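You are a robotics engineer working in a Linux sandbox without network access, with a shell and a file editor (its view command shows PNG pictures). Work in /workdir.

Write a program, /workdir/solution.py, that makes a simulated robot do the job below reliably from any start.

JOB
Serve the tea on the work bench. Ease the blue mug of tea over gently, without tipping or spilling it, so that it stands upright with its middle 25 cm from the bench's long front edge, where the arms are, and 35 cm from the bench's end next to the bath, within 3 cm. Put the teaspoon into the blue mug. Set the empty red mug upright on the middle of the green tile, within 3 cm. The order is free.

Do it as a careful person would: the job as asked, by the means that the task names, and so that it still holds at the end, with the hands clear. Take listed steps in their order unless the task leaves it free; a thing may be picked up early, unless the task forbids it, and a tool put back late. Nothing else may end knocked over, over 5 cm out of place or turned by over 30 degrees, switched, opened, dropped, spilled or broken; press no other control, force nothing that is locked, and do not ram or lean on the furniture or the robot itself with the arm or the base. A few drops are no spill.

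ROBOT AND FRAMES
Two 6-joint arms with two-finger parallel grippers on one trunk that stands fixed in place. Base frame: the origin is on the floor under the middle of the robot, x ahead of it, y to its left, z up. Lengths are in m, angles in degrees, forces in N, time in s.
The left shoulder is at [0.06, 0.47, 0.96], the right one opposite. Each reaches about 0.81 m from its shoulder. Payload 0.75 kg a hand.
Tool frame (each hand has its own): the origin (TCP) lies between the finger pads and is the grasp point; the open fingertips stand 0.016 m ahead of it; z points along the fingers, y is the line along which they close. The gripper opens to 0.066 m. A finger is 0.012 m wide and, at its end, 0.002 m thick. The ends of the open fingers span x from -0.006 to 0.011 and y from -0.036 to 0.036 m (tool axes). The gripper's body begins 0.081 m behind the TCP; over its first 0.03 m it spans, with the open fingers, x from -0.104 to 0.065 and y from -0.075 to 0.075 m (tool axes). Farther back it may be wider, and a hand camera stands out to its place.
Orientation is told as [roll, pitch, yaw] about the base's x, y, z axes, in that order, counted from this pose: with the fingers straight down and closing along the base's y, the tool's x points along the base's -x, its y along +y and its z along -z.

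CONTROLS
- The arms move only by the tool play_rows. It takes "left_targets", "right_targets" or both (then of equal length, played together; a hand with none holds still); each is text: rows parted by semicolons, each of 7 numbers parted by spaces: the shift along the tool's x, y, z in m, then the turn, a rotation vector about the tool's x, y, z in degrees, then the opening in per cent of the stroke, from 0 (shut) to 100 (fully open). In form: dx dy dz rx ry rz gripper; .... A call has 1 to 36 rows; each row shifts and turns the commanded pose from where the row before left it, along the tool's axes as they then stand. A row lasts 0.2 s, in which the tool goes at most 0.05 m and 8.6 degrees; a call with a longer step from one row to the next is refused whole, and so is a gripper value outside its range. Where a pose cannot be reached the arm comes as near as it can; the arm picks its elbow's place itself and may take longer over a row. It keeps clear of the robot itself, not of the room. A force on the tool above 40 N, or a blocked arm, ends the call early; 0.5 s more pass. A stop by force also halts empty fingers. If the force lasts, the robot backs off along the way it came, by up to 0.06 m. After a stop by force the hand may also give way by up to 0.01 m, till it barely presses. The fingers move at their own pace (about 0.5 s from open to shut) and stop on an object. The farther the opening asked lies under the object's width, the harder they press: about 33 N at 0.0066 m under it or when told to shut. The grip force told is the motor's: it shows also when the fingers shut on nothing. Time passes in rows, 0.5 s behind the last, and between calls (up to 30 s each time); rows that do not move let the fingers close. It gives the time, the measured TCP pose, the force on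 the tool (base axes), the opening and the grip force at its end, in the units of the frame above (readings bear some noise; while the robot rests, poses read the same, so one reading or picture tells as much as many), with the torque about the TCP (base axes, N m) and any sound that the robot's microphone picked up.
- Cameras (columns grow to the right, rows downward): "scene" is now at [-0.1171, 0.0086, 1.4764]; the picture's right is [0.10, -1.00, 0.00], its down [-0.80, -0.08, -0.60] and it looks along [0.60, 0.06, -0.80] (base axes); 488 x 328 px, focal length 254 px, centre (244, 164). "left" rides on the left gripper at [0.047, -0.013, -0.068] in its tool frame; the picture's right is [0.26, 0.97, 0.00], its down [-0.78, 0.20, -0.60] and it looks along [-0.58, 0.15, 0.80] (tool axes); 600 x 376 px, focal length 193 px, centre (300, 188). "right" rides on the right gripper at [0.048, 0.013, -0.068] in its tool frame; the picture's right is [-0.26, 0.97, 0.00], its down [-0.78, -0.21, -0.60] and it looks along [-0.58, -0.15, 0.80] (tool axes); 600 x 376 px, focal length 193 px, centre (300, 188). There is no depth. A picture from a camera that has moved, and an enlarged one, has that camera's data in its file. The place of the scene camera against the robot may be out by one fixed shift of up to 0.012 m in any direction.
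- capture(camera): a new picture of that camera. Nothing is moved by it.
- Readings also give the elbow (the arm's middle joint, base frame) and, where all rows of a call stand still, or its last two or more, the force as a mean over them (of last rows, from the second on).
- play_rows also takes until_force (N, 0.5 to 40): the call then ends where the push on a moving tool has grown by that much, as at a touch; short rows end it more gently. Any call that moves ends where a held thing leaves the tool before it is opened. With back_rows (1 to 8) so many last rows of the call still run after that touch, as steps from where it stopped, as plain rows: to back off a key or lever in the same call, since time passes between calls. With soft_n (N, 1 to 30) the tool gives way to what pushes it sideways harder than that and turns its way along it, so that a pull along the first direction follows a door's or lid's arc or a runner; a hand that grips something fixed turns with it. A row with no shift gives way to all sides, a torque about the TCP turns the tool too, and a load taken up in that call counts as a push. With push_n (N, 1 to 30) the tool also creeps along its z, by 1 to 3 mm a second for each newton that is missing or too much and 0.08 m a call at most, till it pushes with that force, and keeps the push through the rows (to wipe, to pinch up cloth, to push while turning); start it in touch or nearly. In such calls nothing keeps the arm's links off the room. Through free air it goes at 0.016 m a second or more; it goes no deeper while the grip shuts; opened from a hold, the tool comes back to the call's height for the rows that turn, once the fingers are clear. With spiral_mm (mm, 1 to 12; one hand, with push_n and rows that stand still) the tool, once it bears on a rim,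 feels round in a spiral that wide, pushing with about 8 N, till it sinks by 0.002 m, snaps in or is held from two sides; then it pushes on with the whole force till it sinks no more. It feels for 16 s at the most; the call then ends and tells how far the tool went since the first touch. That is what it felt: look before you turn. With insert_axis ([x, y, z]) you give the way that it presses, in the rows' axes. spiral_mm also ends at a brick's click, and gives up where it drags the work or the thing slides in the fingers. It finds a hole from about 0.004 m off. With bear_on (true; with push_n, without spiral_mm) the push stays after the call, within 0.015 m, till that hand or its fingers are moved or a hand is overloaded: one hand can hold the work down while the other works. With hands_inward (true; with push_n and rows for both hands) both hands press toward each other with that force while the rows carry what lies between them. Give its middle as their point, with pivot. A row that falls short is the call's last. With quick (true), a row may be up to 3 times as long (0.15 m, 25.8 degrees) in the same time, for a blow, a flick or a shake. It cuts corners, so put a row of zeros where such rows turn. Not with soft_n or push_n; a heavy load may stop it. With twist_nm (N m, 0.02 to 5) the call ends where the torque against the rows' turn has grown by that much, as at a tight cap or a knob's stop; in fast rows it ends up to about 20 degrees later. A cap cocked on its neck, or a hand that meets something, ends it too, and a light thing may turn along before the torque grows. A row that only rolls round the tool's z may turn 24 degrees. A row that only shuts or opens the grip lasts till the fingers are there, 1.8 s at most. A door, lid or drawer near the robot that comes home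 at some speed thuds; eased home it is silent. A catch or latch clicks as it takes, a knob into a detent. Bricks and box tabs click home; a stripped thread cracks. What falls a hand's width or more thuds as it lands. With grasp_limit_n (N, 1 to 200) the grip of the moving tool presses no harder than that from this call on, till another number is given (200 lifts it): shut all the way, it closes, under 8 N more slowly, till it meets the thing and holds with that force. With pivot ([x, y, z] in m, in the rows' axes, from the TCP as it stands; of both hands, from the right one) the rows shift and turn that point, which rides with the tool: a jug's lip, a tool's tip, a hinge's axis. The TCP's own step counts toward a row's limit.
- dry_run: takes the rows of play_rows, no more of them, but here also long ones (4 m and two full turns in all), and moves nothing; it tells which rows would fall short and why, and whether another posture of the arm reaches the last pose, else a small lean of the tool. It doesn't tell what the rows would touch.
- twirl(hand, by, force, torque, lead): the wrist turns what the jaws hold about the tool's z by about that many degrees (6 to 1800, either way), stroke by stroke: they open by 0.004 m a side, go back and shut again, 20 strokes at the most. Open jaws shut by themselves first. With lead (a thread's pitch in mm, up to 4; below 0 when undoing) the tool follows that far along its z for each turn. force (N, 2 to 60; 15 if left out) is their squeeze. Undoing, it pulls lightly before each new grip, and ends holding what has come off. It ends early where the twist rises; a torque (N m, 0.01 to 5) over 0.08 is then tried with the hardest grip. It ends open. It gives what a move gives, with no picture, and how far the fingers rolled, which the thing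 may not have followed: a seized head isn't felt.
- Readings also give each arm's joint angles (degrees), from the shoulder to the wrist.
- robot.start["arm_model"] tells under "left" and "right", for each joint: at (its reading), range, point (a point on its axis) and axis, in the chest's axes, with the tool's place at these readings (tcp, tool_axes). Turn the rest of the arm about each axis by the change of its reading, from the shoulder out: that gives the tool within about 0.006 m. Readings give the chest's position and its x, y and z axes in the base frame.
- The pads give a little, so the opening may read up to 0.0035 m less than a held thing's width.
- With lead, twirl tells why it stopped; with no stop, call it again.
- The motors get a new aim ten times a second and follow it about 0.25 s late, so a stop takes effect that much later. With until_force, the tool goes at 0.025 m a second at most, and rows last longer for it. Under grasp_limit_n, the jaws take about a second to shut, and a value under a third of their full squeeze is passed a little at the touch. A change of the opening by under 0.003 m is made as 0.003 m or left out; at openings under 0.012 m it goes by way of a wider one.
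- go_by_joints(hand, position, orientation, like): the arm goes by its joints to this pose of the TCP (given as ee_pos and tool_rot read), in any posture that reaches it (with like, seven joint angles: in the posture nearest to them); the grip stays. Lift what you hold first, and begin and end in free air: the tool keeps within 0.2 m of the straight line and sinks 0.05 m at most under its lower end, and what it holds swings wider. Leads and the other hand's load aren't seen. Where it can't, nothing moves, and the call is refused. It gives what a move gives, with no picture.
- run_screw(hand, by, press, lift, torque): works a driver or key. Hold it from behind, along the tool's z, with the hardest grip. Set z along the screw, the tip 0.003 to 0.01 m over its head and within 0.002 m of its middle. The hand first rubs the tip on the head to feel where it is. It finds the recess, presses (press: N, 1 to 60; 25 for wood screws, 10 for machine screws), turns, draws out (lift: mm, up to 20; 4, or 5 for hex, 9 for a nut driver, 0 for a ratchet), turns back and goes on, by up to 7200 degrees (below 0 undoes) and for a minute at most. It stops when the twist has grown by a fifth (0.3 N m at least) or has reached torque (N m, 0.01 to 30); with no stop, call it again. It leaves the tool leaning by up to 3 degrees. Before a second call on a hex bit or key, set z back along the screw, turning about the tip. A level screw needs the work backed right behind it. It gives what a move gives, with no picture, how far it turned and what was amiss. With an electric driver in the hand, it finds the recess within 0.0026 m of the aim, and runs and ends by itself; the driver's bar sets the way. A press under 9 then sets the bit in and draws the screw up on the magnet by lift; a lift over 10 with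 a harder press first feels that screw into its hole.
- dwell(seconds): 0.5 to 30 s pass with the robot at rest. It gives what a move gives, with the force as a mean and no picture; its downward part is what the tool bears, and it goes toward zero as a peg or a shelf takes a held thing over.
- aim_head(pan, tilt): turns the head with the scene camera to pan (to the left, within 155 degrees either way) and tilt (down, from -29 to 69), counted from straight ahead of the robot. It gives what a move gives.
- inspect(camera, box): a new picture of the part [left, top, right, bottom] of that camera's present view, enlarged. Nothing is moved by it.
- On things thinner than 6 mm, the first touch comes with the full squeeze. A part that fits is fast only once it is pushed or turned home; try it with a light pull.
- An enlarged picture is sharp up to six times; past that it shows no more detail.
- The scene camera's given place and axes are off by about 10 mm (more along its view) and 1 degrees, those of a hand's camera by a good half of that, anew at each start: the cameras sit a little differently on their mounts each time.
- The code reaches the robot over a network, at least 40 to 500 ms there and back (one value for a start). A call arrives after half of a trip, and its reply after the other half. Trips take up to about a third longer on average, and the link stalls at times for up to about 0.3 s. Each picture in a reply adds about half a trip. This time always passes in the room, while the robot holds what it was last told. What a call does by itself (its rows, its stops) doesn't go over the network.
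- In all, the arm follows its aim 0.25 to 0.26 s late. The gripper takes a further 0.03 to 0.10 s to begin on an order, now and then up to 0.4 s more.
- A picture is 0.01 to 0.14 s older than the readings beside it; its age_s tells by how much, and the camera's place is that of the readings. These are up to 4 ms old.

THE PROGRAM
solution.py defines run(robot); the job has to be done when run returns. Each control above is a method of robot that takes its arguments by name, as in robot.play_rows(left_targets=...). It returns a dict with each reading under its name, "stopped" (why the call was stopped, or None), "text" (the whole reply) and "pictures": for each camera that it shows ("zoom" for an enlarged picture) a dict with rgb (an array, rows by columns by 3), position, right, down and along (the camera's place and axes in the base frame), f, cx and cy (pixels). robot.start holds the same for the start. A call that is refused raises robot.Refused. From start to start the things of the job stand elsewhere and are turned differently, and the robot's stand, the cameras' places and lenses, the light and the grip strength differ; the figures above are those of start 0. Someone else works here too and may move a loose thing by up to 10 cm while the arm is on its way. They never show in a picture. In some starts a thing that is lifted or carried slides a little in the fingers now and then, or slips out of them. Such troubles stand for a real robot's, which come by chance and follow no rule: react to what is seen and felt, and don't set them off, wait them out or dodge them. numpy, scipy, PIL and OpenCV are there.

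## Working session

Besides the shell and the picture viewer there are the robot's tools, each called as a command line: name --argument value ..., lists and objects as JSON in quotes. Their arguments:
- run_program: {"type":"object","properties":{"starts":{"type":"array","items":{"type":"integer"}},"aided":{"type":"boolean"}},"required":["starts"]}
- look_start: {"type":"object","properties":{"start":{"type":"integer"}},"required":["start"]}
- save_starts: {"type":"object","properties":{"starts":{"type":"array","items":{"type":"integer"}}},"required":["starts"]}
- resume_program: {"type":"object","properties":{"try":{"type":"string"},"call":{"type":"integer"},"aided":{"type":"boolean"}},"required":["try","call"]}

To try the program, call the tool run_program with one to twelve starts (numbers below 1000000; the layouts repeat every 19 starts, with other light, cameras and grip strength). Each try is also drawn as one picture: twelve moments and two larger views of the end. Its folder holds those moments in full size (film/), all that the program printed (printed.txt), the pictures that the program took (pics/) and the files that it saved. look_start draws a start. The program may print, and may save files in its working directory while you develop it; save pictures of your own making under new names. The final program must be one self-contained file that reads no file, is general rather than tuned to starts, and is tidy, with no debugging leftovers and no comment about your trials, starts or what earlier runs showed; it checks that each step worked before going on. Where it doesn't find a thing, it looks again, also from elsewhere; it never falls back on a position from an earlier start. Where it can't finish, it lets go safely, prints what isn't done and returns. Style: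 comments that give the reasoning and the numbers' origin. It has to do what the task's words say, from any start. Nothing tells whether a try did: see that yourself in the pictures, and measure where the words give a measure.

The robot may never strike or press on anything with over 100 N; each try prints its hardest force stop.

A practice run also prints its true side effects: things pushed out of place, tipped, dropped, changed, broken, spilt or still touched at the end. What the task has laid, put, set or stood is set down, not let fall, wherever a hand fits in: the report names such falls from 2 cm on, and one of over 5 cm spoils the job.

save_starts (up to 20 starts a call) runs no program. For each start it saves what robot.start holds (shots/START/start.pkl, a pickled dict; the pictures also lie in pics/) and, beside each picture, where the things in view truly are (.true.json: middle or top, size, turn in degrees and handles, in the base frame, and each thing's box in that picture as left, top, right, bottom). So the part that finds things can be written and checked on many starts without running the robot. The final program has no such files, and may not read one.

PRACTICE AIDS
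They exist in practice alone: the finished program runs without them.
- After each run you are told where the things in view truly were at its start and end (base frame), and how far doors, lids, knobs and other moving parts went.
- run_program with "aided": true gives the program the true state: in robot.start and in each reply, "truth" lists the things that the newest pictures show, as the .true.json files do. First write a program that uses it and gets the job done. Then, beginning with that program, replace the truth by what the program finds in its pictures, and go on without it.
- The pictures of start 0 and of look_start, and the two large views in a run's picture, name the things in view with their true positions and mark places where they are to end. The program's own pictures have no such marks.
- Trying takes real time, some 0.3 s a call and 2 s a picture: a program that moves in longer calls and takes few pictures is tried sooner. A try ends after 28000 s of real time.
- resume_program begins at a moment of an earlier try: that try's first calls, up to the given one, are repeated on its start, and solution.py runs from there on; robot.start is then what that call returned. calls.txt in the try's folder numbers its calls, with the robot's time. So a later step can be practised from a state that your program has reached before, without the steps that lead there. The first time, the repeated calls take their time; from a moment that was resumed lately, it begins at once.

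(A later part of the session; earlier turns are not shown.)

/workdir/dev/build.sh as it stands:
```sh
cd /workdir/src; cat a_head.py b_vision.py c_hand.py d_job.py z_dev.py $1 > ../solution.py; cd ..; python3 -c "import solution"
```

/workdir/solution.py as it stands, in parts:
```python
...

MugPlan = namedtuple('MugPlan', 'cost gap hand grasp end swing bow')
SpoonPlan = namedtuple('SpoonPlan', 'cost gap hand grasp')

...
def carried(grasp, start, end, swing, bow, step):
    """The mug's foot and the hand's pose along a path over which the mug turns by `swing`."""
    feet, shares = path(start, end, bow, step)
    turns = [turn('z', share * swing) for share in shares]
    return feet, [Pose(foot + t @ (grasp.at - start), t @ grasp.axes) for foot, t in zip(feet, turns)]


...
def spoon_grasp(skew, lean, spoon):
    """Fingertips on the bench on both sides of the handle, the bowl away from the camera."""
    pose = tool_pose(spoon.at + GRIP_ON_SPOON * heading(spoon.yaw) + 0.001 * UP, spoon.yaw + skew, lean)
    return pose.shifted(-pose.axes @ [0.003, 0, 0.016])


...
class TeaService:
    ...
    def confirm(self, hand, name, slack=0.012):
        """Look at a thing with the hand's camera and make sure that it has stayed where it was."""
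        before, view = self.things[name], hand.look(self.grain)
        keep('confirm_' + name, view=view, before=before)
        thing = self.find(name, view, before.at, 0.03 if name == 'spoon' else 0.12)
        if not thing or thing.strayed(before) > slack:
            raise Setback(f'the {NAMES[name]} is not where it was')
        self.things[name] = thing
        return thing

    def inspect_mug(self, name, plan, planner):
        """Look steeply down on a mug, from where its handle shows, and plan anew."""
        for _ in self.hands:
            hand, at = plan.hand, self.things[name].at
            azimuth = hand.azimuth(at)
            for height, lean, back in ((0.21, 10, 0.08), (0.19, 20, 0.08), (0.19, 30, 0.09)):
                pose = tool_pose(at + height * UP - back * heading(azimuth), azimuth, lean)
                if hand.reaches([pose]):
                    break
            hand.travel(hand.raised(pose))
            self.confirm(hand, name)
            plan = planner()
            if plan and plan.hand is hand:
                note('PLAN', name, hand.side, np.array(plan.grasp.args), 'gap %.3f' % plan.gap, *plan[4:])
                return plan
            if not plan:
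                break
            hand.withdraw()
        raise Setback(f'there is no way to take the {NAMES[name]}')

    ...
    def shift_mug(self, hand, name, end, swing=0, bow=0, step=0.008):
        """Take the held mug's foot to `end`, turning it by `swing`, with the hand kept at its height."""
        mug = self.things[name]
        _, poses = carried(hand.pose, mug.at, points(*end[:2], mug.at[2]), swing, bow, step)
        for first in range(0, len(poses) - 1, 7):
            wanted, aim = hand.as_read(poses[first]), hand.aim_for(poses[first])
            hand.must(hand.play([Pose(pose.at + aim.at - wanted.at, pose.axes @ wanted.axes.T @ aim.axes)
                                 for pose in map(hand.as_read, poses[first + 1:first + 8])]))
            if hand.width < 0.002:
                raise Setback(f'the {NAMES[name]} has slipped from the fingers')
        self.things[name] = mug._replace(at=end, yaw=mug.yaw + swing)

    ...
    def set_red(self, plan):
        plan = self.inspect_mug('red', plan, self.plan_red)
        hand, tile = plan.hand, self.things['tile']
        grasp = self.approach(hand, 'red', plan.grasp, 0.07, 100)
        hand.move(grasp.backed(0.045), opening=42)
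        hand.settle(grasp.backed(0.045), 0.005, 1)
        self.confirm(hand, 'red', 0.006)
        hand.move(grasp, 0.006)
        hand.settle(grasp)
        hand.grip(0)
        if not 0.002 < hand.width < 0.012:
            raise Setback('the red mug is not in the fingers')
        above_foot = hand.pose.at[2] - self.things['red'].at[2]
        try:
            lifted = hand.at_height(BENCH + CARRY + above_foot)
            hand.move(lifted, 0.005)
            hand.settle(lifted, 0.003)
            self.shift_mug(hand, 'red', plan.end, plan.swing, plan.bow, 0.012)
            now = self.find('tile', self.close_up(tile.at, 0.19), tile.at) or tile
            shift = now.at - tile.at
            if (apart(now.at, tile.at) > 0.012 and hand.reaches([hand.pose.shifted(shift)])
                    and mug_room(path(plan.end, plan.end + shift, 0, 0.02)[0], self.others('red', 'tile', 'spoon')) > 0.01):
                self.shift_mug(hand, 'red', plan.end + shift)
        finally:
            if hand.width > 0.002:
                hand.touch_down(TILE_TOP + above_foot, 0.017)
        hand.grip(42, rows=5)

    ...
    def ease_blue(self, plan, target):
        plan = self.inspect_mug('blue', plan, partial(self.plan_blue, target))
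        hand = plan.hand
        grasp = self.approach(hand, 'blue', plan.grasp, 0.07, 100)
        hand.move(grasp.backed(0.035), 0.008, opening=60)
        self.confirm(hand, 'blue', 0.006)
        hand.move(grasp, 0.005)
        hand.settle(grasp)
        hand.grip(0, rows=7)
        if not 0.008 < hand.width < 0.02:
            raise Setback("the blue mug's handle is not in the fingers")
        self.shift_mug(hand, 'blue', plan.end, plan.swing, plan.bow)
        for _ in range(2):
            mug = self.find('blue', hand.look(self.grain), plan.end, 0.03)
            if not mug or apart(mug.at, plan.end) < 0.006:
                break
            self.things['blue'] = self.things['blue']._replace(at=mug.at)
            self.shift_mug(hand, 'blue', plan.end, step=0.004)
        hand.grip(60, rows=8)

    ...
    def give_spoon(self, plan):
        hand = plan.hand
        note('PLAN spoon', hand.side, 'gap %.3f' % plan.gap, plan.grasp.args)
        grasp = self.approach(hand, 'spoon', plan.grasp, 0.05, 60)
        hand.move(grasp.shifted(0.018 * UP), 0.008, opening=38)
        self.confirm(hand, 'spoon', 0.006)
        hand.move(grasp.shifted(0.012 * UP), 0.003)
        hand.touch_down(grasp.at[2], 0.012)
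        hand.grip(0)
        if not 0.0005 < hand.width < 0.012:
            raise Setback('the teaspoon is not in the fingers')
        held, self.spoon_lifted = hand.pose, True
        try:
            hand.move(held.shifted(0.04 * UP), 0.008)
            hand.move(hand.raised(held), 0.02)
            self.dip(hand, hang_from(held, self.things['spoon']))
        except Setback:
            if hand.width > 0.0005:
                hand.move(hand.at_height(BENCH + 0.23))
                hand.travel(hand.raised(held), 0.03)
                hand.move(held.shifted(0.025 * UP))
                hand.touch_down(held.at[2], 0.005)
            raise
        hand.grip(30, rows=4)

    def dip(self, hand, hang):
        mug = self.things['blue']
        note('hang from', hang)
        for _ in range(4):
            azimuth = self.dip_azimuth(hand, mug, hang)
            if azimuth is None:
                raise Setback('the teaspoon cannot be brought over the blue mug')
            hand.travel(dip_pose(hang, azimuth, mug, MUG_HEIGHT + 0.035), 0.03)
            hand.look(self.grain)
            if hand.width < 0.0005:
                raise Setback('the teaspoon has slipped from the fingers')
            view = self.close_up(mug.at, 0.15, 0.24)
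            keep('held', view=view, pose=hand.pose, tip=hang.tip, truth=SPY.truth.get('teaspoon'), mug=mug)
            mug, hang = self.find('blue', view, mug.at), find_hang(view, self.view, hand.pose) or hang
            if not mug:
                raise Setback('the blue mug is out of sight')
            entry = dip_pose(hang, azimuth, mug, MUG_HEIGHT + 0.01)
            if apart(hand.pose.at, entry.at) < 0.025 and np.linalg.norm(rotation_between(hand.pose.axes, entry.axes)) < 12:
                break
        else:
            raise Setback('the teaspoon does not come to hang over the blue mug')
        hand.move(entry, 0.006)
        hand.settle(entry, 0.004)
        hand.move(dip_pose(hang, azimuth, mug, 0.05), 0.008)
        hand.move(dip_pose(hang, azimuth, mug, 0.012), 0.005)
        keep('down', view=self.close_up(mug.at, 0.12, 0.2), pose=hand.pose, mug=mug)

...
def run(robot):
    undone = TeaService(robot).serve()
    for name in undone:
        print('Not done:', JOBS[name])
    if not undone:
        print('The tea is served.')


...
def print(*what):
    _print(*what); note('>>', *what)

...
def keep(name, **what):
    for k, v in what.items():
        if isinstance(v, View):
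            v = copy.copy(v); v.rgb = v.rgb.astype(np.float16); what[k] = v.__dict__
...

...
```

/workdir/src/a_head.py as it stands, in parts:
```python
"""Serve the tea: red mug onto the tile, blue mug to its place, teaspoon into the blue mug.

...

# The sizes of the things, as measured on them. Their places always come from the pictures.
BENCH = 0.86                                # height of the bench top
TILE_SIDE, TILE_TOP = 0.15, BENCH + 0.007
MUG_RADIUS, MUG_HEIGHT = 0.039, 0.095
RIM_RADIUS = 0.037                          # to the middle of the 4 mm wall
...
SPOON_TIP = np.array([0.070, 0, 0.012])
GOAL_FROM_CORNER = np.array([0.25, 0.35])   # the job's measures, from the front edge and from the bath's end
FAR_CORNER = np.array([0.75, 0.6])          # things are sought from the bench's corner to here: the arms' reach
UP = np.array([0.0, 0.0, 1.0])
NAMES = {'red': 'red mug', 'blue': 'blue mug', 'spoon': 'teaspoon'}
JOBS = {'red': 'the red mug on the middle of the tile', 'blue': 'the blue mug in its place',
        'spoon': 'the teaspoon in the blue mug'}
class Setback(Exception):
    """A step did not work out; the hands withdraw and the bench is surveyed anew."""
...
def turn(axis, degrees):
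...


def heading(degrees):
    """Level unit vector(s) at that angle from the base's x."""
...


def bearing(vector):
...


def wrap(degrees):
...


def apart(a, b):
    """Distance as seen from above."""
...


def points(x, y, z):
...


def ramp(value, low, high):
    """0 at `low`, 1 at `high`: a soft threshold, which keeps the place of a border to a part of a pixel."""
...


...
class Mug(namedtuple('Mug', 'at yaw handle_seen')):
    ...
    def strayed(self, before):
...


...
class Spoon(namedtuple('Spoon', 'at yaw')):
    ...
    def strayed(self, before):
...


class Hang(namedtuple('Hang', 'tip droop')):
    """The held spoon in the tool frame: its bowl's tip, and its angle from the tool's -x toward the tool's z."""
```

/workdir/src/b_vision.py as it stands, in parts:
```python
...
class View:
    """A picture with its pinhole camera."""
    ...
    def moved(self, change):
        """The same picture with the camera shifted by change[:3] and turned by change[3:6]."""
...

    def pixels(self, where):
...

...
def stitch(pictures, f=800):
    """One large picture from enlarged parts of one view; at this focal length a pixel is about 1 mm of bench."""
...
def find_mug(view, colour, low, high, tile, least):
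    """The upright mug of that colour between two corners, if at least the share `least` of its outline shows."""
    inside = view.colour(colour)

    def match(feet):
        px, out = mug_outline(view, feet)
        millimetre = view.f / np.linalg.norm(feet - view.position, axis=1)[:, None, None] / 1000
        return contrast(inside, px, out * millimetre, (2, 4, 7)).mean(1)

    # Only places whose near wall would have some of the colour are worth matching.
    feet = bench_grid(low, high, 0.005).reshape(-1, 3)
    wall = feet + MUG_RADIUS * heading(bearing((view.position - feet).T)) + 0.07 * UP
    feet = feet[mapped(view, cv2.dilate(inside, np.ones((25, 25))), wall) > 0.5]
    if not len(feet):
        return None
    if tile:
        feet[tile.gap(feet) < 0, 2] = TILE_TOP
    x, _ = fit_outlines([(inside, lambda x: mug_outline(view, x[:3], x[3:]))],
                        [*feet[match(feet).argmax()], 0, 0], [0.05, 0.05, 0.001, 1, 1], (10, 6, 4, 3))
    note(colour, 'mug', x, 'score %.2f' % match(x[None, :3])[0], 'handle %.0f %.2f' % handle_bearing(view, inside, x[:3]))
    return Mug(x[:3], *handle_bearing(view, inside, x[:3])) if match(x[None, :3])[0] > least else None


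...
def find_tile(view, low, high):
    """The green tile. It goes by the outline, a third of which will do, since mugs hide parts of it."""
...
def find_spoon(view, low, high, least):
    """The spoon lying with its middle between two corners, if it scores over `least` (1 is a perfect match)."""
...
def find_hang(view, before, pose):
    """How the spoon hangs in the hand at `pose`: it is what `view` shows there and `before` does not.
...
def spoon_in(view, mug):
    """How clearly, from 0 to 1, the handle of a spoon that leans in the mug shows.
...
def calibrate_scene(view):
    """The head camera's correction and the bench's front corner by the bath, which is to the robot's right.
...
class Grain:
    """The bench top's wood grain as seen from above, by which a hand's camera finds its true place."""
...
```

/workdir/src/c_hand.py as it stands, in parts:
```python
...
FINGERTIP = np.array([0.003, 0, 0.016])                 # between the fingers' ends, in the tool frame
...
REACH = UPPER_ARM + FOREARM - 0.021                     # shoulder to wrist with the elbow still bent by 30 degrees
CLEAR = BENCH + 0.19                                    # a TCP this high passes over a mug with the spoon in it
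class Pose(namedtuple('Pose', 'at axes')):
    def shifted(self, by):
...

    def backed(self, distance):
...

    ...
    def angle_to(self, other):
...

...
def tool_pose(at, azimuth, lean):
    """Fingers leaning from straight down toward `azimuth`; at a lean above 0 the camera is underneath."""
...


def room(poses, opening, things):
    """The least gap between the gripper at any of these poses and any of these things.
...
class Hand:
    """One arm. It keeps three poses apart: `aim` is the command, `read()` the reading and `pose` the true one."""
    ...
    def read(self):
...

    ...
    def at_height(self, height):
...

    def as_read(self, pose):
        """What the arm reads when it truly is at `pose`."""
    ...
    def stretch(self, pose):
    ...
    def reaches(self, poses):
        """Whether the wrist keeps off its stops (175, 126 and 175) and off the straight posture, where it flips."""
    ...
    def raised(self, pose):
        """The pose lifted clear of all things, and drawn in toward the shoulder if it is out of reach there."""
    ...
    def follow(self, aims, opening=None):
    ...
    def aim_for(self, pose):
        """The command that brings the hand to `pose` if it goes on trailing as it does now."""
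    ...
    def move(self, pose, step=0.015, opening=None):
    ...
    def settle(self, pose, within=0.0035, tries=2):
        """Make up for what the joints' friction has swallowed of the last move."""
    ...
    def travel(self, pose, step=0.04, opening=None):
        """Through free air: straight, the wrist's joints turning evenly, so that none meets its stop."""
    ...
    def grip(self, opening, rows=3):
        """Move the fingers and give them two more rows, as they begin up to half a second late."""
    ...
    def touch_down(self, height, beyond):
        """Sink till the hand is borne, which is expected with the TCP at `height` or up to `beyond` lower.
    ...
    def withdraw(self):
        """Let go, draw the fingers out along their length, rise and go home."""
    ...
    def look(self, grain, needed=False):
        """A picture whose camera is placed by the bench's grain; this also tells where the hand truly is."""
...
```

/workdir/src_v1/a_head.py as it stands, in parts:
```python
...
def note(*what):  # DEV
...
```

```bash
cd /workdir/src; cat > d_job.py <<'E'


# ------------------------------------------------------------------ grasps and paths

# A mug's middle may be taken as its axis, or as the middle of its outline with the handle, which is 19 mm
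# from the axis. The aim lies halfway between, and both have to end within the job's 30 mm less a margin.
HANDLE_SHIFT = 0.019
TOLERANCE = 0.024
CARRY = 0.026           # the red mug's foot over the bench: clears the tile when it sags, and has no way to fall
GRIP_ON_SPOON = -0.022  # 92 mm from the bowl's tip: the fingers are still above the rim when the bowl is down

# Openings in per cent, each as narrow as leaves a centimetre on both sides of what is taken.
RIM_OPENING, HANDLE_OPENING, SPOON_OPENING = 42, 60, 38
# Gaps to other things: less than the first is forbidden, more than the second has no further worth.
LEAST_GAP, AMPLE_GAP = 0.004, 0.022

# `grasp` gives the hand's pose for the thing, wherever that is seen last. Costs are in degrees of awkwardness.
MugPlan = namedtuple('MugPlan', 'cost gap hand grasp end swing bow')
SpoonPlan = namedtuple('SpoonPlan', 'cost gap hand grasp')


def foot_for(target, yaw):
    return target - HANDLE_SHIFT / 2 * heading(yaw)


def miss(mug, target):
    return max(apart(mug.at, target), apart(mug.at + HANDLE_SHIFT * heading(mug.yaw), target))


def rim_grasp(azimuth, side, lean, mug):
    """One finger in the empty mug and one outside, 13 mm under the rim: the mug is wider than the gripper opens.

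    Leaning fingers cross the rim behind their tips, so they are set ahead by 7 mm for each radian of lean.
    """
    at = mug.at + RIM_RADIUS * heading(azimuth + 90 * side) + (MUG_HEIGHT - 0.013) * UP
    return tool_pose(at + 0.007 * np.radians(lean) * heading(azimuth), azimuth, lean)


def handle_grasp(yaw, lean, mug):
    """On the lower bend of the handle: it keeps out of the tea, and a push that low cannot tip the mug."""
    return tool_pose(points(*mug.at[:2], BENCH) + 0.062 * heading(yaw) + 0.034 * UP, yaw + 180, lean)


def spoon_grasp(skew, lean, spoon):
    """Fingertips on the bench on both sides of the handle, the bowl away from the camera."""
    pose = tool_pose(spoon.at + GRIP_ON_SPOON * heading(spoon.yaw) + 0.001 * UP, spoon.yaw + skew, lean)
    return pose.shifted(-pose.axes @ FINGERTIP)


def hang_from(grasp, spoon):
    """How a spoon will hang that is taken at `grasp`; the pads draw it into their middle plane."""
    tip = spoon.at + turn('z', spoon.yaw) @ SPOON_TIP
    return Hang((tip - grasp.at) @ grasp.axes * [1, 0, 1],
                np.degrees(np.arcsin(heading(spoon.yaw) @ grasp.axes[:, 2])))


def dip_pose(hang, azimuth, mug, height):
    """The hand pointing along `azimuth` with the spoon's tip in the mug, at `height` over its foot.

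    The spoon is 10 degrees off upright, its tip 10 mm short of the axis, so that it sinks against the far rim
    when let go. The fingers slope by 18 degrees at least and keep 6 mm over the rim, so as to clear it.
    """
    axes = tool_pose(mug.at, azimuth + 180, np.clip(hang.droop - 80, -72, -15)).axes
    at = mug.at - 0.010 * heading(azimuth) + height * UP - axes @ hang.tip
    return Pose(points(*at[:2], max(at[2], mug.at[2] + MUG_HEIGHT + 0.006)), axes)


def path(a, b, bow, step):
    """Points at most `step` apart from a to b, bowed sideways; and their shares of the way.

    The speed rises and falls smoothly, so that the tea does not slosh.
    """
    count = int(1.5 * (apart(a, b) + 2 * abs(bow)) / step) + 3
    share = (1 - np.cos(np.linspace(0, np.pi, count))) / 2
    side = heading(bearing(b - a) + 90)
    return a + share[:, None] * (b - a) + (4 * bow * share * (1 - share))[:, None] * side, share


def carried(grasp, start, end, swing, bow=0, step=1):
    """The mug's foot and the hand's pose along a path over which the mug turns by `swing`."""
    feet, shares = path(start, end, bow, step)
    turns = [turn('z', share * swing) for share in shares]
    return feet, [Pose(foot + t @ (grasp.at - start), t @ grasp.axes) for foot, t in zip(feet, turns)]


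def mug_room(feet, things):
    """The least gap between a mug along this path and these things.

    The first 3 cm get an allowance, so that a mug can leave a neighbour that it stands close to.
    """
    allowance = 0.02 * ramp(apart(feet, feet[0]), 0.03, 0)
    return min([(thing.gap(feet) - MUG_RADIUS + allowance).min() for thing in things], default=1)


def tightness(gap):
    """Each millimetre less than an ample gap costs as much as 3 degrees."""
    return 3000 * max(AMPLE_GAP - gap, 0)


def strain(hand, *poses):
    """The cost of a stretched arm, which sags more and moves less truly: 3 for each centimetre of the last 5."""
    return 300 * max(max(map(hand.stretch, poses)) - (REACH - 0.055), 0)


def cheapest(plans):
    return min((plan for plan in plans if plan.gap > LEAST_GAP), key=lambda plan: plan.cost, default=None)


# ------------------------------------------------------------------ the job

class TeaService:
    TRIES = 6           # for each of the three parts

    def __init__(self, robot):
        self.robot = robot
        self.hands = Hand(robot, 'left'), Hand(robot, 'right')
        self.wide, self.head_change = None, np.zeros(6)     # the head's whole picture, and its camera's correction
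        self.corner = self.goal = None                      # the bench's corner, and the blue mug's place
        self.view = self.grain = None                       # from the last survey
        self.things = dict.fromkeys(('tile', 'red', 'blue', 'spoon'))
        self.spoon_lifted = self.spoon_given = False

    # -- looking

    def enlarged(self, area, columns=1, rows=1):
        """The head camera's view of these points, put together from so many enlarged parts."""
        px = np.clip(self.wide.pixels(area), 0, self.wide.rgb.shape[1::-1])
        xs, ys = (np.linspace(side.min(), side.max(), count + 1) for side, count in zip(px.T, (columns, rows)))
        boxes = [[int(xs[i]), int(ys[j]), int(np.ceil(xs[i + 1])), int(np.ceil(ys[j + 1]))]
                 for i in range(columns) for j in range(rows)]
        parts = [self.robot.inspect(camera='scene', box=box)['pictures']['zoom'] for box in boxes]
        return View(stitch(parts)).moved(self.head_change)

    def overview(self):
        """The bench from the robot's stand to beyond the arms' reach, enlarged about threefold."""
        return self.enlarged(points([0.14, 0.14, 0.85, 0.85], [-0.6, 0.6, -0.6, 0.6], BENCH), 3, 2)

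    def close_up(self, where, half, height=0.1):
        return self.enlarged(where + np.array(list(itertools.product((-half, half), (-half, half), (0, height)))))

    def learn_bench(self):
        """Aim the head at the bench and place its camera; the head then stays still. Gives the first overview."""
        for pan, tilt in ((0, 48), (-8, 44), (8, 52)):
            self.robot.aim_head(pan=pan, tilt=tilt)
            self.wide = View(self.robot.capture(camera='scene')['pictures']['scene'])
            view = self.overview()
            if found := calibrate_scene(view):
                self.head_change, self.corner = found
                self.goal = points(*(self.corner + GOAL_FROM_CORNER), BENCH)
                return view.moved(self.head_change)
        return None

    def find(self, name, view, near=None, within=0.12):
        """A thing anywhere on the bench, or near a place; 0.12 covers the 10 cm by which it may have been moved.

        Near a known place a poorer match will do, as there is less to mistake and the fingers hide parts.
        """
        anywhere = near is None
        low, high = (self.corner, FAR_CORNER) if anywhere else (near[:2] - within, near[:2] + within)
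        if name == 'tile':
            return find_tile(view, low, high)
        if name == 'spoon':
            # The bench's edges, the cords at its back and the pencils on its left are thin and long too.
            low, high = np.maximum(low, self.corner + 0.02), np.minimum(high, FAR_CORNER - [0.1, 0.25])
            return find_spoon(view, low, high, 0.5 if anywhere else 0.22)
        mug, before = find_mug(view, name, low, high, self.things['tile'], 0.35 if anywhere else 0.2), self.things[name]
        if mug and before and mug.handle_seen < min(before.handle_seen, 0.15):
            return before._replace(at=mug.at)       # the handle is hidden from here: keep what is known of it
        return mug

    def seek(self, name):
        """Look for a thing that the head does not see with the hands' cameras, from three places each."""
        for hand in self.hands:
            for azimuth in hand.sign * np.array([-60, -30, 0]):
                over = points(*hand.shoulder[:2], CLEAR + 0.03) + 0.4 * heading(azimuth)
                hand.travel(tool_pose(over, azimuth, -10))
                if thing := self.find(name, hand.look(self.grain)):
                    break
            hand.withdraw()
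            if thing:
                return thing
        return None

    def survey(self, view):
        """Find all things anew. This is also the check of the step before."""
        self.view, self.grain = view, Grain(view, self.corner, FAR_CORNER + [0.1, 0.05])
        keep('survey', view=view)
        for name in ('tile', 'red', 'blue'):
            self.things[name] = self.find(name, view) or self.seek(name)
        blue, spoon = self.things['blue'], self.find('spoon', view)
        streak = spoon_in(view, blue) if blue and self.spoon_lifted else 0
        note('spoon in', 'score %.2f' % streak)
        # A streak over more than half its length settles it; a fainter one counts if the bench shows no spoon.
        self.spoon_given = streak > 0.55 or (not spoon and (streak > 0.4 or self.spoon_given))
        self.things['spoon'] = None if self.spoon_given else spoon or self.seek('spoon')

    def others(self, *names):
        return [thing for name, thing in self.things.items() if thing and name not in names]

    def confirm(self, hand, name, slack):
        """Look at a thing with the hand's camera and make sure that it has stayed where it was."""
        before, view = self.things[name], hand.look(self.grain)
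        keep('confirm_' + name, view=view, before=before)
        thing = self.find(name, view, before.at, 0.03 if name == 'spoon' else 0.12)
        if not thing or thing.strayed(before) > slack:
            raise Setback(f'the {NAMES[name]} is not where it was')
        self.things[name] = thing

    def inspect_mug(self, name, plan, planner):
        """Look steeply down on a mug, from where its handle shows, and plan anew, maybe for the other hand."""
        for _ in self.hands:
            hand, at = plan.hand, self.things[name].at
            azimuth = hand.azimuth(at)
            for height, lean, back in ((0.21, 10, 0.08), (0.19, 20, 0.08), (0.19, 30, 0.09)):
                pose = tool_pose(at + height * UP - back * heading(azimuth), azimuth, lean)
                if hand.reaches([pose]):
                    break
            hand.travel(hand.raised(pose))
            self.confirm(hand, name, FIRST_SLACK)
            plan = planner()
            if not plan:
                break
            if plan.hand is hand:
                note('PLAN', name, hand.side, np.array(plan.grasp.args), 'gap %.3f' % plan.gap, *plan[4:])
                return plan
            hand.withdraw()
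        raise Setback(f'there is no way to take the {NAMES[name]}')

    # -- moves that the parts of the job share

    def approach(self, hand, name, grasp_at, back, opening):
        """Come to `back` short of the grasp, looking and correcting on the way. Gives the grasp."""
        hand.travel(hand.raised(grasp_at(self.things[name]).backed(back)))
        hand.look(self.grain, needed=True)
        for distance, slack in ((back + 0.015, FIRST_SLACK), (back, SLACK)):
            hand.move(grasp_at(self.things[name]).backed(distance), opening=opening)
            self.confirm(hand, name, slack)
        return grasp_at(self.things[name])

    def shift_mug(self, hand, name, end, step, swing=0, bow=0):
        """Take the held mug's foot to `end`, turning it by `swing`, with the hand kept at its height.

        Every seven rows the command is corrected for how the hand trails then, and the grip is checked.
        """
        mug = self.things[name]
        _, poses = carried(hand.pose, mug.at, points(*end[:2], mug.at[2]), swing, bow, step)
        for first in range(0, len(poses) - 1, 7):
            wanted, aim = hand.as_read(poses[first]), hand.aim_for(poses[first])
            hand.follow([Pose(pose.at + aim.at - wanted.at, pose.axes @ wanted.axes.T @ aim.axes)
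                         for pose in map(hand.as_read, poses[first + 1:first + 8])])
            if hand.width < EMPTY:
                raise Setback(f'the {NAMES[name]} has slipped from the fingers')
        self.things[name] = mug._replace(at=end, yaw=mug.yaw + swing)

    # -- the red mug: carried by its rim, low over the bench

    def plan_red(self):
        mug, tile, things = self.things['red'], self.things['tile'], self.others('red', 'tile', 'spoon')
        plans = []
        for hand, lean, side, skew in itertools.product(self.hands, (15, 25, 35), (1, -1), (0, 25, -25, 50, -50)):
            azimuth = hand.azimuth(mug.at) + skew
            swing = wrap(hand.azimuth(tile.at) - hand.azimuth(mug.at))      # the mug turns with the arm
            end = foot_for(tile.at, mug.yaw + swing)
            grasp_at = partial(rim_grasp, azimuth, side, lean)
            grasp = grasp_at(mug)
            last = carried(grasp, mug.at, end, swing)[1][-1]
            by_the_handle = abs(wrap(azimuth + 90 * side - mug.yaw)) < 55
            if by_the_handle or not hand.reaches([grasp.backed(0.085), last.backed(0.06), last.shifted(0.02 * UP)]):
                continue
            for bow in (0, 0.05, -0.05, 0.1, -0.1):
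                feet, poses = carried(grasp, mug.at, end, swing, bow, 0.04)
                gap = min(room(poses, RIM_OPENING, things), mug_room(feet, things))
                cost = lean + abs(skew) / 3 + 200 * abs(bow) + strain(hand, grasp, last) + tightness(gap)
                plans.append(MugPlan(cost, gap, hand, grasp_at, end, swing, bow))
        return cheapest(plans)

    def set_red(self, plan):
        plan = self.inspect_mug('red', plan, self.plan_red)
        hand = plan.hand
        grasp = self.approach(hand, 'red', plan.grasp, 0.07, 100)
        hand.move(grasp.backed(0.045), opening=RIM_OPENING)     # the fingertips are 15 mm over the rim
        hand.settle(grasp.backed(0.045), 0.005, 1)
        self.confirm(hand, 'red', SLACK)
        hand.move(grasp, 0.006)
        hand.settle(grasp)
        hand.grip(0)
        if not 0.002 < hand.width < 0.012:                      # the wall is 4 mm thick
            raise Setback('the red mug is not in the fingers')
        above_foot = hand.pose.at[2] - self.things['red'].at[2]
        try:
            lifted = hand.at_height(BENCH + CARRY + above_foot)
            hand.move(lifted, 0.005)
            hand.settle(lifted, 0.003)
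            self.shift_mug(hand, 'red', plan.end, 0.012, plan.swing, plan.bow)
            self.follow_tile(hand)
        finally:
            if hand.width > EMPTY:      # whatever went wrong, the mug is set down: on the tile, or else the bench
                hand.touch_down(TILE_TOP + above_foot, TILE_TOP - BENCH + 0.01)
        hand.grip(RIM_OPENING, rows=5)

    def follow_tile(self, hand):
        """The tile is loose too: if it was moved meanwhile, take the held mug along."""
        tile, foot = self.things['tile'], self.things['red'].at
        shift = (self.find('tile', self.close_up(tile.at, 0.19), tile.at) or tile).at - tile.at
        gap = mug_room(path(foot, foot + shift, 0, 0.02)[0], self.others('red', 'tile', 'spoon'))
        if np.linalg.norm(shift) > FIRST_SLACK and gap > 0.01 and hand.reaches([hand.pose.shifted(shift)]):
            self.shift_mug(hand, 'red', foot + shift, 0.008)

    # -- the blue mug: slid by its handle, never lifted

    def plan_blue(self, target):
        """A slide to the target, or, where neither arm reaches all of it, a part of the way."""
        mug, things = self.things['blue'], self.others('blue')
        swings, plans = (0, 15, -15, 30, -30, 45, -45, 60, -60), []
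        # At a lean of 45 degrees the camera under the fingers still clears the bench; steeper, the body nears the rim.
        for hand, part, lean, swing in itertools.product(self.hands, (1, 0.6, 0.3), (45, 38), swings):
            end = mug.at + part * (foot_for(target, mug.yaw + swing) - mug.at)
            grasp_at = partial(handle_grasp, mug.yaw, lean)
            grasp = grasp_at(mug)
            last = carried(grasp, mug.at, end, swing)[1][-1]
            if not hand.reaches([grasp, grasp.backed(0.085), last, last.backed(0.06)]):
                continue
            # Half-way the handle is best left pointing at the robot, where the other hand can take it.
            effort = 150 * (1 - part) + abs(swing) * (0.3 if part == 1 else 2) - 3 * lean + strain(hand, grasp, last)
            for bow in (0, 0.02, -0.02, 0.05, -0.05, 0.1, -0.1):
                feet, poses = carried(grasp, mug.at, end, swing, bow, 0.03)
                gap = min(room(poses, 40, things), room([grasp.backed(0.07)], 100, things), mug_room(feet, things))
                plans.append(MugPlan(effort + 300 * abs(bow) + tightness(gap), gap, hand, grasp_at, end, swing, bow))
                if gap > AMPLE_GAP:
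                    break
        return cheapest(plans)

    def ease_blue(self, plan, target):
        plan = self.inspect_mug('blue', plan, partial(self.plan_blue, target))
        hand = plan.hand
        grasp = self.approach(hand, 'blue', plan.grasp, 0.07, 100)
        hand.move(grasp.backed(0.035), 0.008, opening=HANDLE_OPENING)   # the fingertips are at the handle's back
        self.confirm(hand, 'blue', SLACK)
        hand.move(grasp, 0.005)
        hand.settle(grasp)
        hand.grip(0, rows=7)                                            # slowly: the pads turn the mug into line
        if not 0.008 < hand.width < 0.02:                               # the handle is 15 mm wide
            raise Setback("the blue mug's handle is not in the fingers")
        self.shift_mug(hand, 'blue', plan.end, 0.008, plan.swing, plan.bow)     # 4 cm a second at the most
        for _ in range(2):
            mug = self.find('blue', hand.look(self.grain), plan.end, 0.03)
            if not mug or apart(mug.at, plan.end) < SLACK:
                break
            self.things['blue'] = self.things['blue']._replace(at=mug.at)
            self.shift_mug(hand, 'blue', plan.end, 0.004)
        hand.grip(HANDLE_OPENING, rows=8)

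    # -- the spoon: pinched off the bench, turned bowl down and lowered to the mug's floor

    def dip_azimuth(self, hand, mug, hang):
        """A way for the fingers to point; best turned inward, which shows the head camera the spoon's side."""
        for skew in (35, 45, 25, 60, 10, -35, -50):
            azimuth = hand.azimuth(mug.at) - hand.sign * skew
            down, up = (dip_pose(hang, azimuth, mug, height) for height in (DIP_DOWN, DIP_UP))
            if hand.reaches([down, up]) and room([down, down.backed(0.065)], 30, self.others('spoon', 'blue')) > 0.015:
                return azimuth
        return None

    def plan_spoon(self, mug):
        """How to take the spoon if the blue mug stands as `mug`. More lean leaves more room over the rim later."""
        spoon, things = self.things['spoon'], [mug] + self.others('spoon', 'blue', 'tile')
        plans = []
        for hand, lean, skew in itertools.product(self.hands, (18, 8), (0, 8, -8, 16, -16)):
            grasp_at = partial(spoon_grasp, skew, lean)
            grasp = grasp_at(spoon)
            if not hand.reaches([grasp, grasp.backed(0.065)]):
                continue
            if self.dip_azimuth(hand, mug, hang_from(grasp, spoon)) is not None:
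                gap = min(room([grasp], SPOON_OPENING, things), room([grasp.backed(0.05)], 60, things))
                cost = 3 * abs(skew) - lean + 100 * hand.stretch(grasp) + tightness(gap)
                plans.append(SpoonPlan(cost, gap, hand, grasp_at))
        return cheapest(plans)

    def give_spoon(self, plan):
        hand = plan.hand
        note('PLAN spoon', hand.side, 'gap %.3f' % plan.gap, plan.grasp.args)
        grasp = self.approach(hand, 'spoon', plan.grasp, 0.05, 60)
        hand.move(grasp.shifted(0.018 * UP), 0.008, opening=SPOON_OPENING)
        self.confirm(hand, 'spoon', SLACK)
        hand.move(grasp.shifted(0.012 * UP), 0.003)
        hand.touch_down(grasp.at[2], 0.012)     # the handle is only 5 mm high, so the bench itself sets the height
        hand.grip(0)
        if not EMPTY < hand.width < 0.012:      # the handle is 6 mm wide
            raise Setback('the teaspoon is not in the fingers')
        held, self.spoon_lifted = hand.pose, True
        try:
            hand.move(held.shifted(0.04 * UP), 0.008)
            hand.move(hand.raised(held), 0.02)
            self.dip(hand, hang_from(held, self.things['spoon']))
        except (Setback, self.robot.Refused):
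            if hand.width > EMPTY:
                self.lay_back(hand, held)
            raise
        hand.grip(30, rows=4)                   # just enough to let the spoon lean over

    def dip(self, hand, hang):
        """Bring the spoon over the mug, see where both are now, as either may have shifted, and lower it."""
        mug = self.things['blue']
        note('hang from', hang)
        for _ in range(4):
            azimuth = self.dip_azimuth(hand, mug, hang)
            if azimuth is None:
                raise Setback('the teaspoon cannot be brought over the blue mug')
            hand.travel(dip_pose(hang, azimuth, mug, DIP_UP), 0.03)
            hand.look(self.grain)
            if hand.width < EMPTY:
                raise Setback('the teaspoon has slipped from the fingers')
            view = self.close_up(mug.at, 0.15, 0.24)
            keep('held', view=view, pose=hand.pose, tip=hang.tip, truth=SPY.truth.get('teaspoon'), mug=mug)
            mug, hang = self.find('blue', view, mug.at), find_hang(view, self.view, hand.pose) or hang
            if not mug:
                raise Setback('the blue mug is out of sight')
            # A small correction is made on the way down; after a large one the hand looks again.
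            entry = dip_pose(hang, azimuth, mug, MUG_HEIGHT + 0.01)
            if apart(hand.pose.at, entry.at) < 0.025 and hand.pose.angle_to(entry) < 12:
                break
        else:
            raise Setback('the teaspoon does not come to hang over the blue mug')
        hand.move(entry, 0.006)
        hand.settle(entry, 0.004)
        hand.move(dip_pose(hang, azimuth, mug, MUG_HEIGHT / 2), 0.008)
        hand.move(dip_pose(hang, azimuth, mug, DIP_DOWN), 0.005)
        keep('down', view=self.close_up(mug.at, 0.12, 0.2), pose=hand.pose, mug=mug)

    @staticmethod
    def lay_back(hand, held):
        """Take the spoon back to where it was picked up, so that it is not let go in the air."""
        hand.move(hand.at_height(BENCH + DIP_UP + 0.1))
        hand.travel(hand.raised(held), 0.03)
        hand.move(held.shifted(0.025 * UP))
        hand.touch_down(held.at[2], 0.005)

    # -- the order of the work

    def undone(self):
        red, blue, tile = (self.things[name] for name in ('red', 'blue', 'tile'))
        done = {'red': red and tile and miss(red, tile.at) < TOLERANCE,
                'blue': blue and miss(blue, self.goal) < TOLERANCE,
                'spoon': self.spoon_given}
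        return [name for name in done if not done[name]]

    def steps(self):
        """The steps that can be taken now, the best first, each with the part of the job that it serves.

        The blue mug is slid before it gets the spoon, unless the spoon lies in its way or would then be harder
        to take. If the mug stands too close to the spoon for the fingers, it is eased aside first.
        """
        undone = self.undone()
        red, blue, tile, spoon = (self.things[name] for name in ('red', 'blue', 'tile', 'spoon'))
        if 'red' in undone and red and tile and (plan := self.plan_red()):
            yield 'red', partial(self.set_red, plan)
        slide = 'blue' in undone and blue and self.plan_blue(self.goal)
        now = spoon and blue and self.plan_spoon(blue)
        later = spoon and slide and self.plan_spoon(blue._replace(at=self.goal, yaw=blue.yaw + slide.swing))
        wanted_gap = min(now.gap, 0.015) if now else 0
        slide_first = slide and (not spoon or (later and min(later.gap, slide.gap) >= wanted_gap))
        if slide_first:
            yield 'blue', partial(self.ease_blue, slide, self.goal)
        if now:
            yield 'spoon', partial(self.give_spoon, now)
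        elif spoon and blue:
            for distance, side in itertools.product((0.05, 0.1), (0, 40, -40, 80, -80)):
                aside = blue._replace(at=blue.at + distance * heading(bearing(blue.at - spoon.at) + side))
                if (then := self.plan_spoon(aside)) and then.gap > 0.012 and (plan := self.plan_blue(aside.at)):
                    yield 'spoon', partial(self.ease_blue, plan, aside.at)
                    break
        if slide and not slide_first:
            yield 'blue', partial(self.ease_blue, slide, self.goal)

    def attempt(self, *steps):
        """Take the steps, then bring both hands home whatever came of them; a hand that is stopped tries twice."""
        for action in (*steps, *(hand.withdraw for hand in self.hands * 2)):
            try:
                action()
            except (Setback, self.robot.Refused) as trouble:
                print('Setback:', trouble)

    def serve(self):
        """Work till nothing is left that can be done. Gives the parts that are not done."""
        self.attempt()
        view = self.learn_bench()
        if view is None:
            return list(JOBS)
        tries = dict.fromkeys(JOBS, 0)
        while True:
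            self.attempt(partial(self.survey, view))
            note('STATE', self.undone(), *['%s %.3f' % (n, miss(self.things[n], t)) for n, t in (('red', self.things['tile'] and self.things['tile'].at), ('blue', self.goal)) if self.things[n] and t is not None])
            steps = [(name, step) for name, step in self.steps() if tries[name] < self.TRIES]
            if not steps:
                return self.undone()
            # After half of its tries a part lets the others go first, which may clear its way.
            name, step = min(steps, key=lambda option: tries[option[0]] >= self.TRIES / 2)
            tries[name] += 1
            self.attempt(step)
            view = self.overview()


def run(robot):
    undone = TeaService(robot).serve()
    for name in undone:
        print('Not done:', JOBS[name])
    if not undone:
        print('The tea is served.')
E
python3 - <<'E'
s=open('d_job.py').read()
s=s.replace('''
# Openings in per cent''','''# The spoon's tip over the mug's foot: well clear of the rim, and just over the mug's floor.
DIP_UP, DIP_DOWN = MUG_HEIGHT + 0.035, 0.012

# Two sights of a thing at rest agree within the first of these if they are by different cameras, and within the
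# second if by the same hand. A larger difference means that it is being moved.
FIRST_SLACK, SLACK = 0.012, 0.006
EMPTY = 0.0005          # shut fingers that read less than this hold nothing
# Openings in per cent''')
open('d_job.py','w').write(s)
E
cat > ../dev/final.sh <<'E'
cd /workdir/src; cat a_head.py b_vision.py c_hand.py d_job.py | grep -vE "^\s*(note|keep)\(|# DEV" > ../solution.py; cd ..; python3 -c "import solution"; awk 'length>120{print FILENAME": "FNR": "length}' solution.py; wc solution.py
E
sh ../dev/final.sh; sh ../dev/build.sh; grep -h "w 0.00[0-3]" ../runs/01[345]*/log.txt | grep -o "w 0.00[0-3][0-9]*" | sort | uniq -c
```

```text
 1314  8790 67901 solution.py
      5 w 0.0016
     14 w 0.0037
     37 w 0.0038
```

```bash
cd /workdir; grep -h "rows aim" runs/0*/log.txt | grep -oE " w -?0.0(0[0-2][0-9]*)? " | sort | uniq -c; grep -l "w 0.0016" runs/01*/log.txt; sed -i 's/^        if not 0.002 < hand.width < 0.012:  /        if not 0.002 < hand.width < 0.012:  /' src/d_job.py; cat > dev/seek_test.py <<'E'

_find = TeaService.find
def _blind(self, name, view, near=None, within=0.12):
    if view.f == 800 and near is None and name in ('spoon', 'red') and not self.spoon_lifted and (name == 'spoon' or not self.things['red']):
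        return None
    return _find(self, name, view, near, within)
TeaService.find = _blind
E
sh dev/build.sh ../dev/seek_test.py
```

```text
      6  w 0.0 
      5  w 0.0016 
runs/014_start6/log.txt
```

run_program --starts '[1,7]' --aided true

```text
start 1: the program ran to its end; ended at 257 s after 141 calls; force stops 0; side effects: none; picture: runs/016_start1/film.png
truly, at the start (base frame, m): mug middle [0.467, -0.034, 0.907], turned 180.0 degrees; work bench top [0.64, 0.37, 0.86], turned -180.0 degrees; teaspoon middle [0.343, -0.249, 0.867], turned -177.0 degrees; mug middle [0.413, 0.313, 0.907], turned 180.0 degrees; wall tile middle [0.523, 0.157, 0.863], turned -1.0 degrees; roller wheel middle [0.535, -0.33, 0.881], turned to 0.0 degrees (shut 0.0, open 360.0)
truly, at the end (base frame, m): mug middle [0.49, -0.127, 0.907], turned -177.0 degrees; work bench top [0.64, 0.37, 0.86], turned -180.0 degrees; teaspoon middle [0.519, -0.107, 0.931], turned -110.0 degrees; mug middle [0.515, 0.156, 0.914], turned 173.0 degrees; wall tile middle [0.523, 0.157, 0.863], turned -1.0 degrees; roller wheel middle [0.535, -0.33, 0.881], turned to 0.0 degrees (shut 0.0, open 360.0); stud finder button middle [0.592, 0.64, 0.891], slid to -0.0 (shut 0.0, open 0.003); levelling wedge middle [0.61, 0.495, 0.868], turned -180.0 degrees
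truly, parts that move: roller wheel turns from 0 (shut) to 360 (open) degrees: 0 at the start, 0 to 0 on the way, 0 at the end; stud finder button slides from 0 (shut) to 3 (open) mm: -0 at the start, -0 to -0 on the way, -0 at the end; board screw 4 slides from 0 (shut) to 20 (open) mm: 0 at the start, 0 to 0 on the way, 0 at the end; board screw 3 slides from 0 (shut) to 20 (open) mm: 0 at the start, 0 to 0 on the way, 0 at the end; board screw 1 slides from 0 (shut) to 20 (open) mm: 0 at the start, 0 to 0 on the way, 0 at the end; sealant gun trigger turns from 0 (shut) to 19 (open) degrees: -0 at the start, -0 to -0 on the way, -0 at the end; damp meter button slides from 0 (shut) to 3 (open) mm: -0 at the start, -0 to -0 on the way, -0 at the end; sprayer pump slides from 0 (shut) to 55 (open) mm: -0 at the start, -0 to -0 on the way, -0 at the end
The tea is served.

start 7: the program ran to its end; ended at 174 s after 120 calls; force stops 0; side effects: none; picture: runs/016_start7/film.png
truly, at the start (base frame, m): mug middle [0.424, -0.124, 0.907], turned 180.0 degrees; work bench top [0.64, 0.32, 0.86], turned -180.0 degrees; teaspoon middle [0.362, -0.393, 0.867], turned -86.0 degrees; mug middle [0.399, 0.147, 0.907], turned 180.0 degrees; wall tile middle [0.57, 0.15, 0.863], turned -180.0 degrees; roller wheel middle [0.535, -0.38, 0.881], turned to 0.0 degrees (shut 0.0, open 360.0)
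truly, at the end (base frame, m): mug middle [0.491, -0.182, 0.907], turned -176.0 degrees; work bench top [0.64, 0.32, 0.86], turned -180.0 degrees; teaspoon middle [0.521, -0.163, 0.931], turned -113.0 degrees; mug middle [0.565, 0.146, 0.914], turned -168.0 degrees; wall tile middle [0.57, 0.15, 0.863], turned 180.0 degrees; roller wheel middle [0.535, -0.38, 0.881], turned to 0.0 degrees (shut 0.0, open 360.0); levelling wedge middle [0.61, 0.445, 0.868], turned -180.0 degrees; stud finder middle [0.6, 0.59, 0.874], turned -90.0 degrees
truly, parts that move: roller wheel turns from 0 (shut) to 360 (open) degrees: 0 at the start, 0 to 0 on the way, 0 at the end; stud finder button slides from 0 (shut) to 3 (open) mm: -0 at the start, -0 to -0 on the way, -0 at the end; board screw 4 slides from 0 (shut) to 20 (open) mm: 0 at the start, 0 to 0 on the way, 0 at the end; sealant gun trigger turns from 0 (shut) to 19 (open) degrees: -0 at the start, -0 to -0 on the way, -0 at the end; damp meter button slides from 0 (shut) to 3 (open) mm: -0 at the start, -0 to -0 on the way, -0 at the end; sprayer pump slides from 0 (shut) to 55 (open) mm: -0 at the start, -0 to -0 on the way, -0 at the end
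The tea is served.
```

```bash
cd /workdir; for s in 1 7; do echo == $s; grep -E "STATE|PLAN|>>|spoon in|   spoon \[|NO GRAIN|mount|grain " runs/016_start$s/log.txt | grep -v "rows aim" | cut -c1-100 | head -24; done
```

```text
== 1
   mount [ 0.0039 -0.0022 -0.0015] score 0.94
   grain 347 of 352
   spoon in score 0.00
   grain 357 of 361
   spoon [  0.3472  -0.2694 186.1109] score 0.46
   grain 461 of 464
   spoon [  0.4145   0.2657 150.5738] score 0.27
   grain 313 of 320
   spoon [  0.4844   0.2618 286.5262] score 0.19
   mount [-0.0062  0.0024 -0.0031] score 0.95
   grain 380 of 387
   spoon [  0.3432  -0.2697 182.9471] score 0.75
   STATE ['red', 'blue', 'spoon'] red 0.192 blue 0.100
   grain 387 of 387
   PLAN red left [-25.3311  -1.      15.    ] gap 0.077 [0.5328 0.1357 0.867 ] -10.335489877998128 0
   grain 263 of 267
   grain 227 of 233
   grain 215 of 218
   grain 176 of 190
   spoon in score 0.00
   grain 449 of 451
   spoon [  0.3482  -0.2697 186.048 ] score 0.46
   grain 515 of 520
   spoon [  0.6538   0.1055 154.6184] score 0.34
== 7
   mount [-0.001   0.002   0.0069] score 0.84
   grain 443 of 449
   spoon in score 0.00
   mount [ 0.  0. -0.] score 0.84
   grain 446 of 448
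   spoon [  0.3539  -0.3944 272.7811] score 0.59
   STATE ['red', 'blue', 'spoon'] red 0.169 blue 0.093
   mount [-0.  0. -0.] score 0.89
   grain 313 of 316
   PLAN red left [-43.7467   1.      25.    ] gap 0.194 [0.5708 0.1425 0.867 ] 10.48589805364611 0
   mount [-0.  0. -0.] score 0.89
   grain 238 of 246
   mount [-0.  0. -0.] score 0.89
   grain 202 of 209
   mount [-0.  0. -0.] score 0.90
   grain 189 of 196
   grain 131 of 139
   spoon in score 0.00
   mount [-0.  0. -0.] score 0.90
   grain 484 of 485
   spoon [  0.354   -0.3942 273.0453] score 0.57
   STATE ['blue', 'spoon'] red 0.016 blue 0.093
   mount [ 0.  0. -0.] score 0.79
   grain 330 of 332
```

View /workdir/runs/016_start1/film.png

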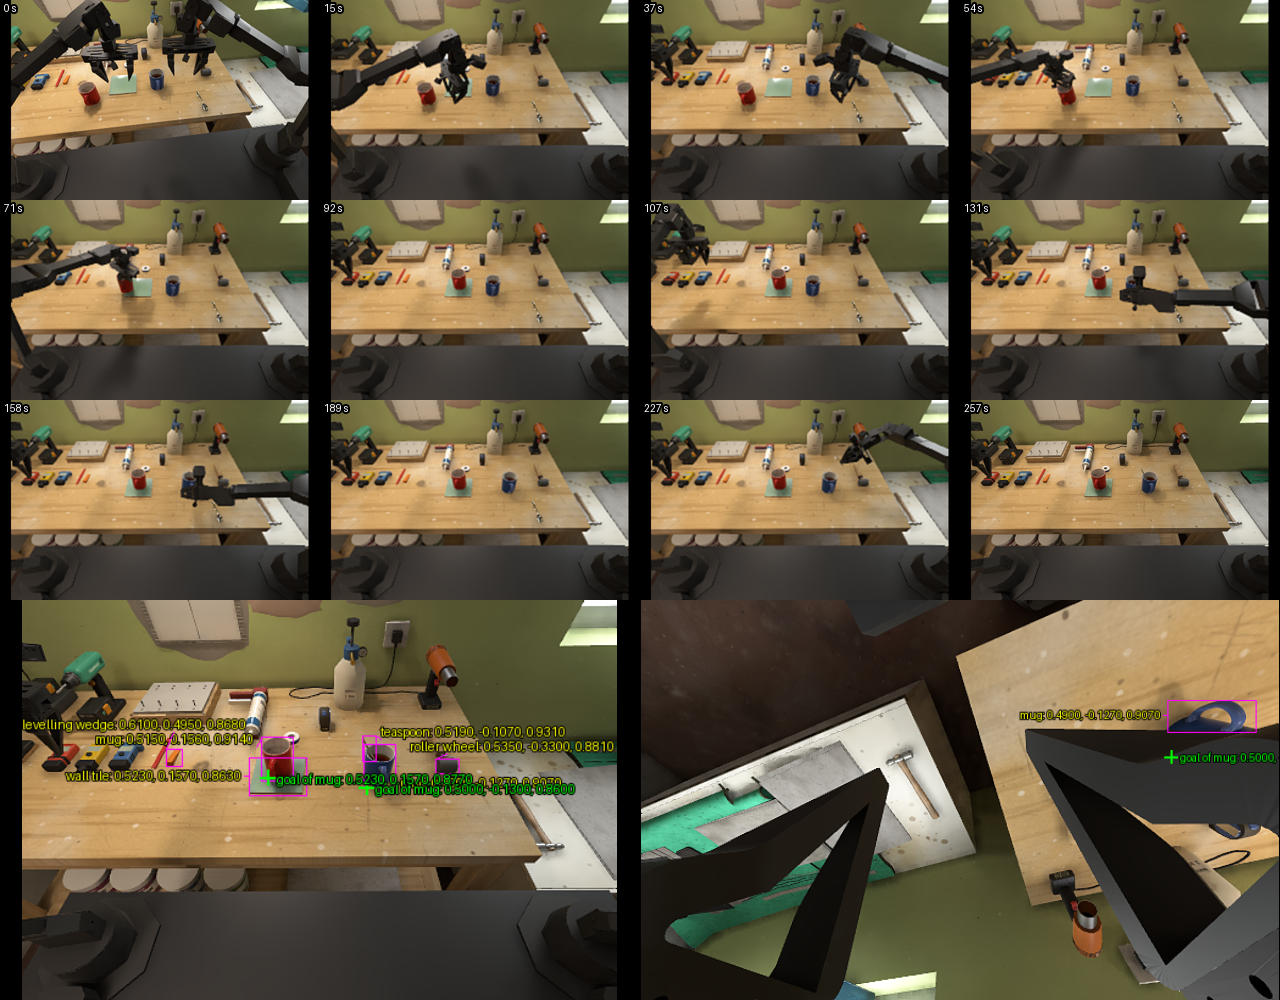

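```bash
cd /workdir; sh dev/build.sh; cat > dev/tab.py <<'E'
import re,glob,sys,numpy as np
for f in sorted(glob.glob('/workdir/runs/%s_*/log.txt'%sys.argv[1])):
    T=open(f).read(); L=T.split('\n')
    g=lambda p:[float(x) for x in re.findall(p,T)]
    gr=[(int(a),int(b)) for a,b in re.findall(r'grain (\d+) of (\d+)',T)]
    tilt=[(float(m[1].split(',')[1]),float(m[2])) for m in re.finditer(r'TRUE mug \((.*?)\) \S+ (\d+)',T)]
    print(f.split('/')[-2],'mount',g(r'mount.*score ([\d.]+)')[-3:],'mugmin %.2f'%min(g(r'mug \[.*score ([\d.]+)')),'tile %.2f'%min(g(r'tile \[.*score ([\d.]+)')),'spoon',g(r'   spoon \[.*score ([\d.]+)')[::3],'hang',g(r'hang \[.*score ([\d.]+)'),'in',[x for x in g(r'spoon in score ([\d.]+)') if x],'grain',min(gr),'nog',T.count('NO GRAIN'),'tilt',max(t for _,t in tilt) if tilt else None, 'left' if 'SOUND' in T else '')
E
python3 dev/tab.py 016
```

```text
016_start1 mount [0.94, 0.95] mugmin 0.48 tile 0.76 spoon [0.46, 0.75, 0.16, 0.32, 0.59, 0.31] hang [0.54] in [0.75] grain (22, 24) nog 0 tilt 1.0 
016_start7 mount [0.79, 0.9, 0.79] mugmin 0.38 tile 0.76 spoon [0.59, 0.65, 0.29] hang [0.55] in [0.83] grain (25, 37) nog 0 tilt 2.0 
```

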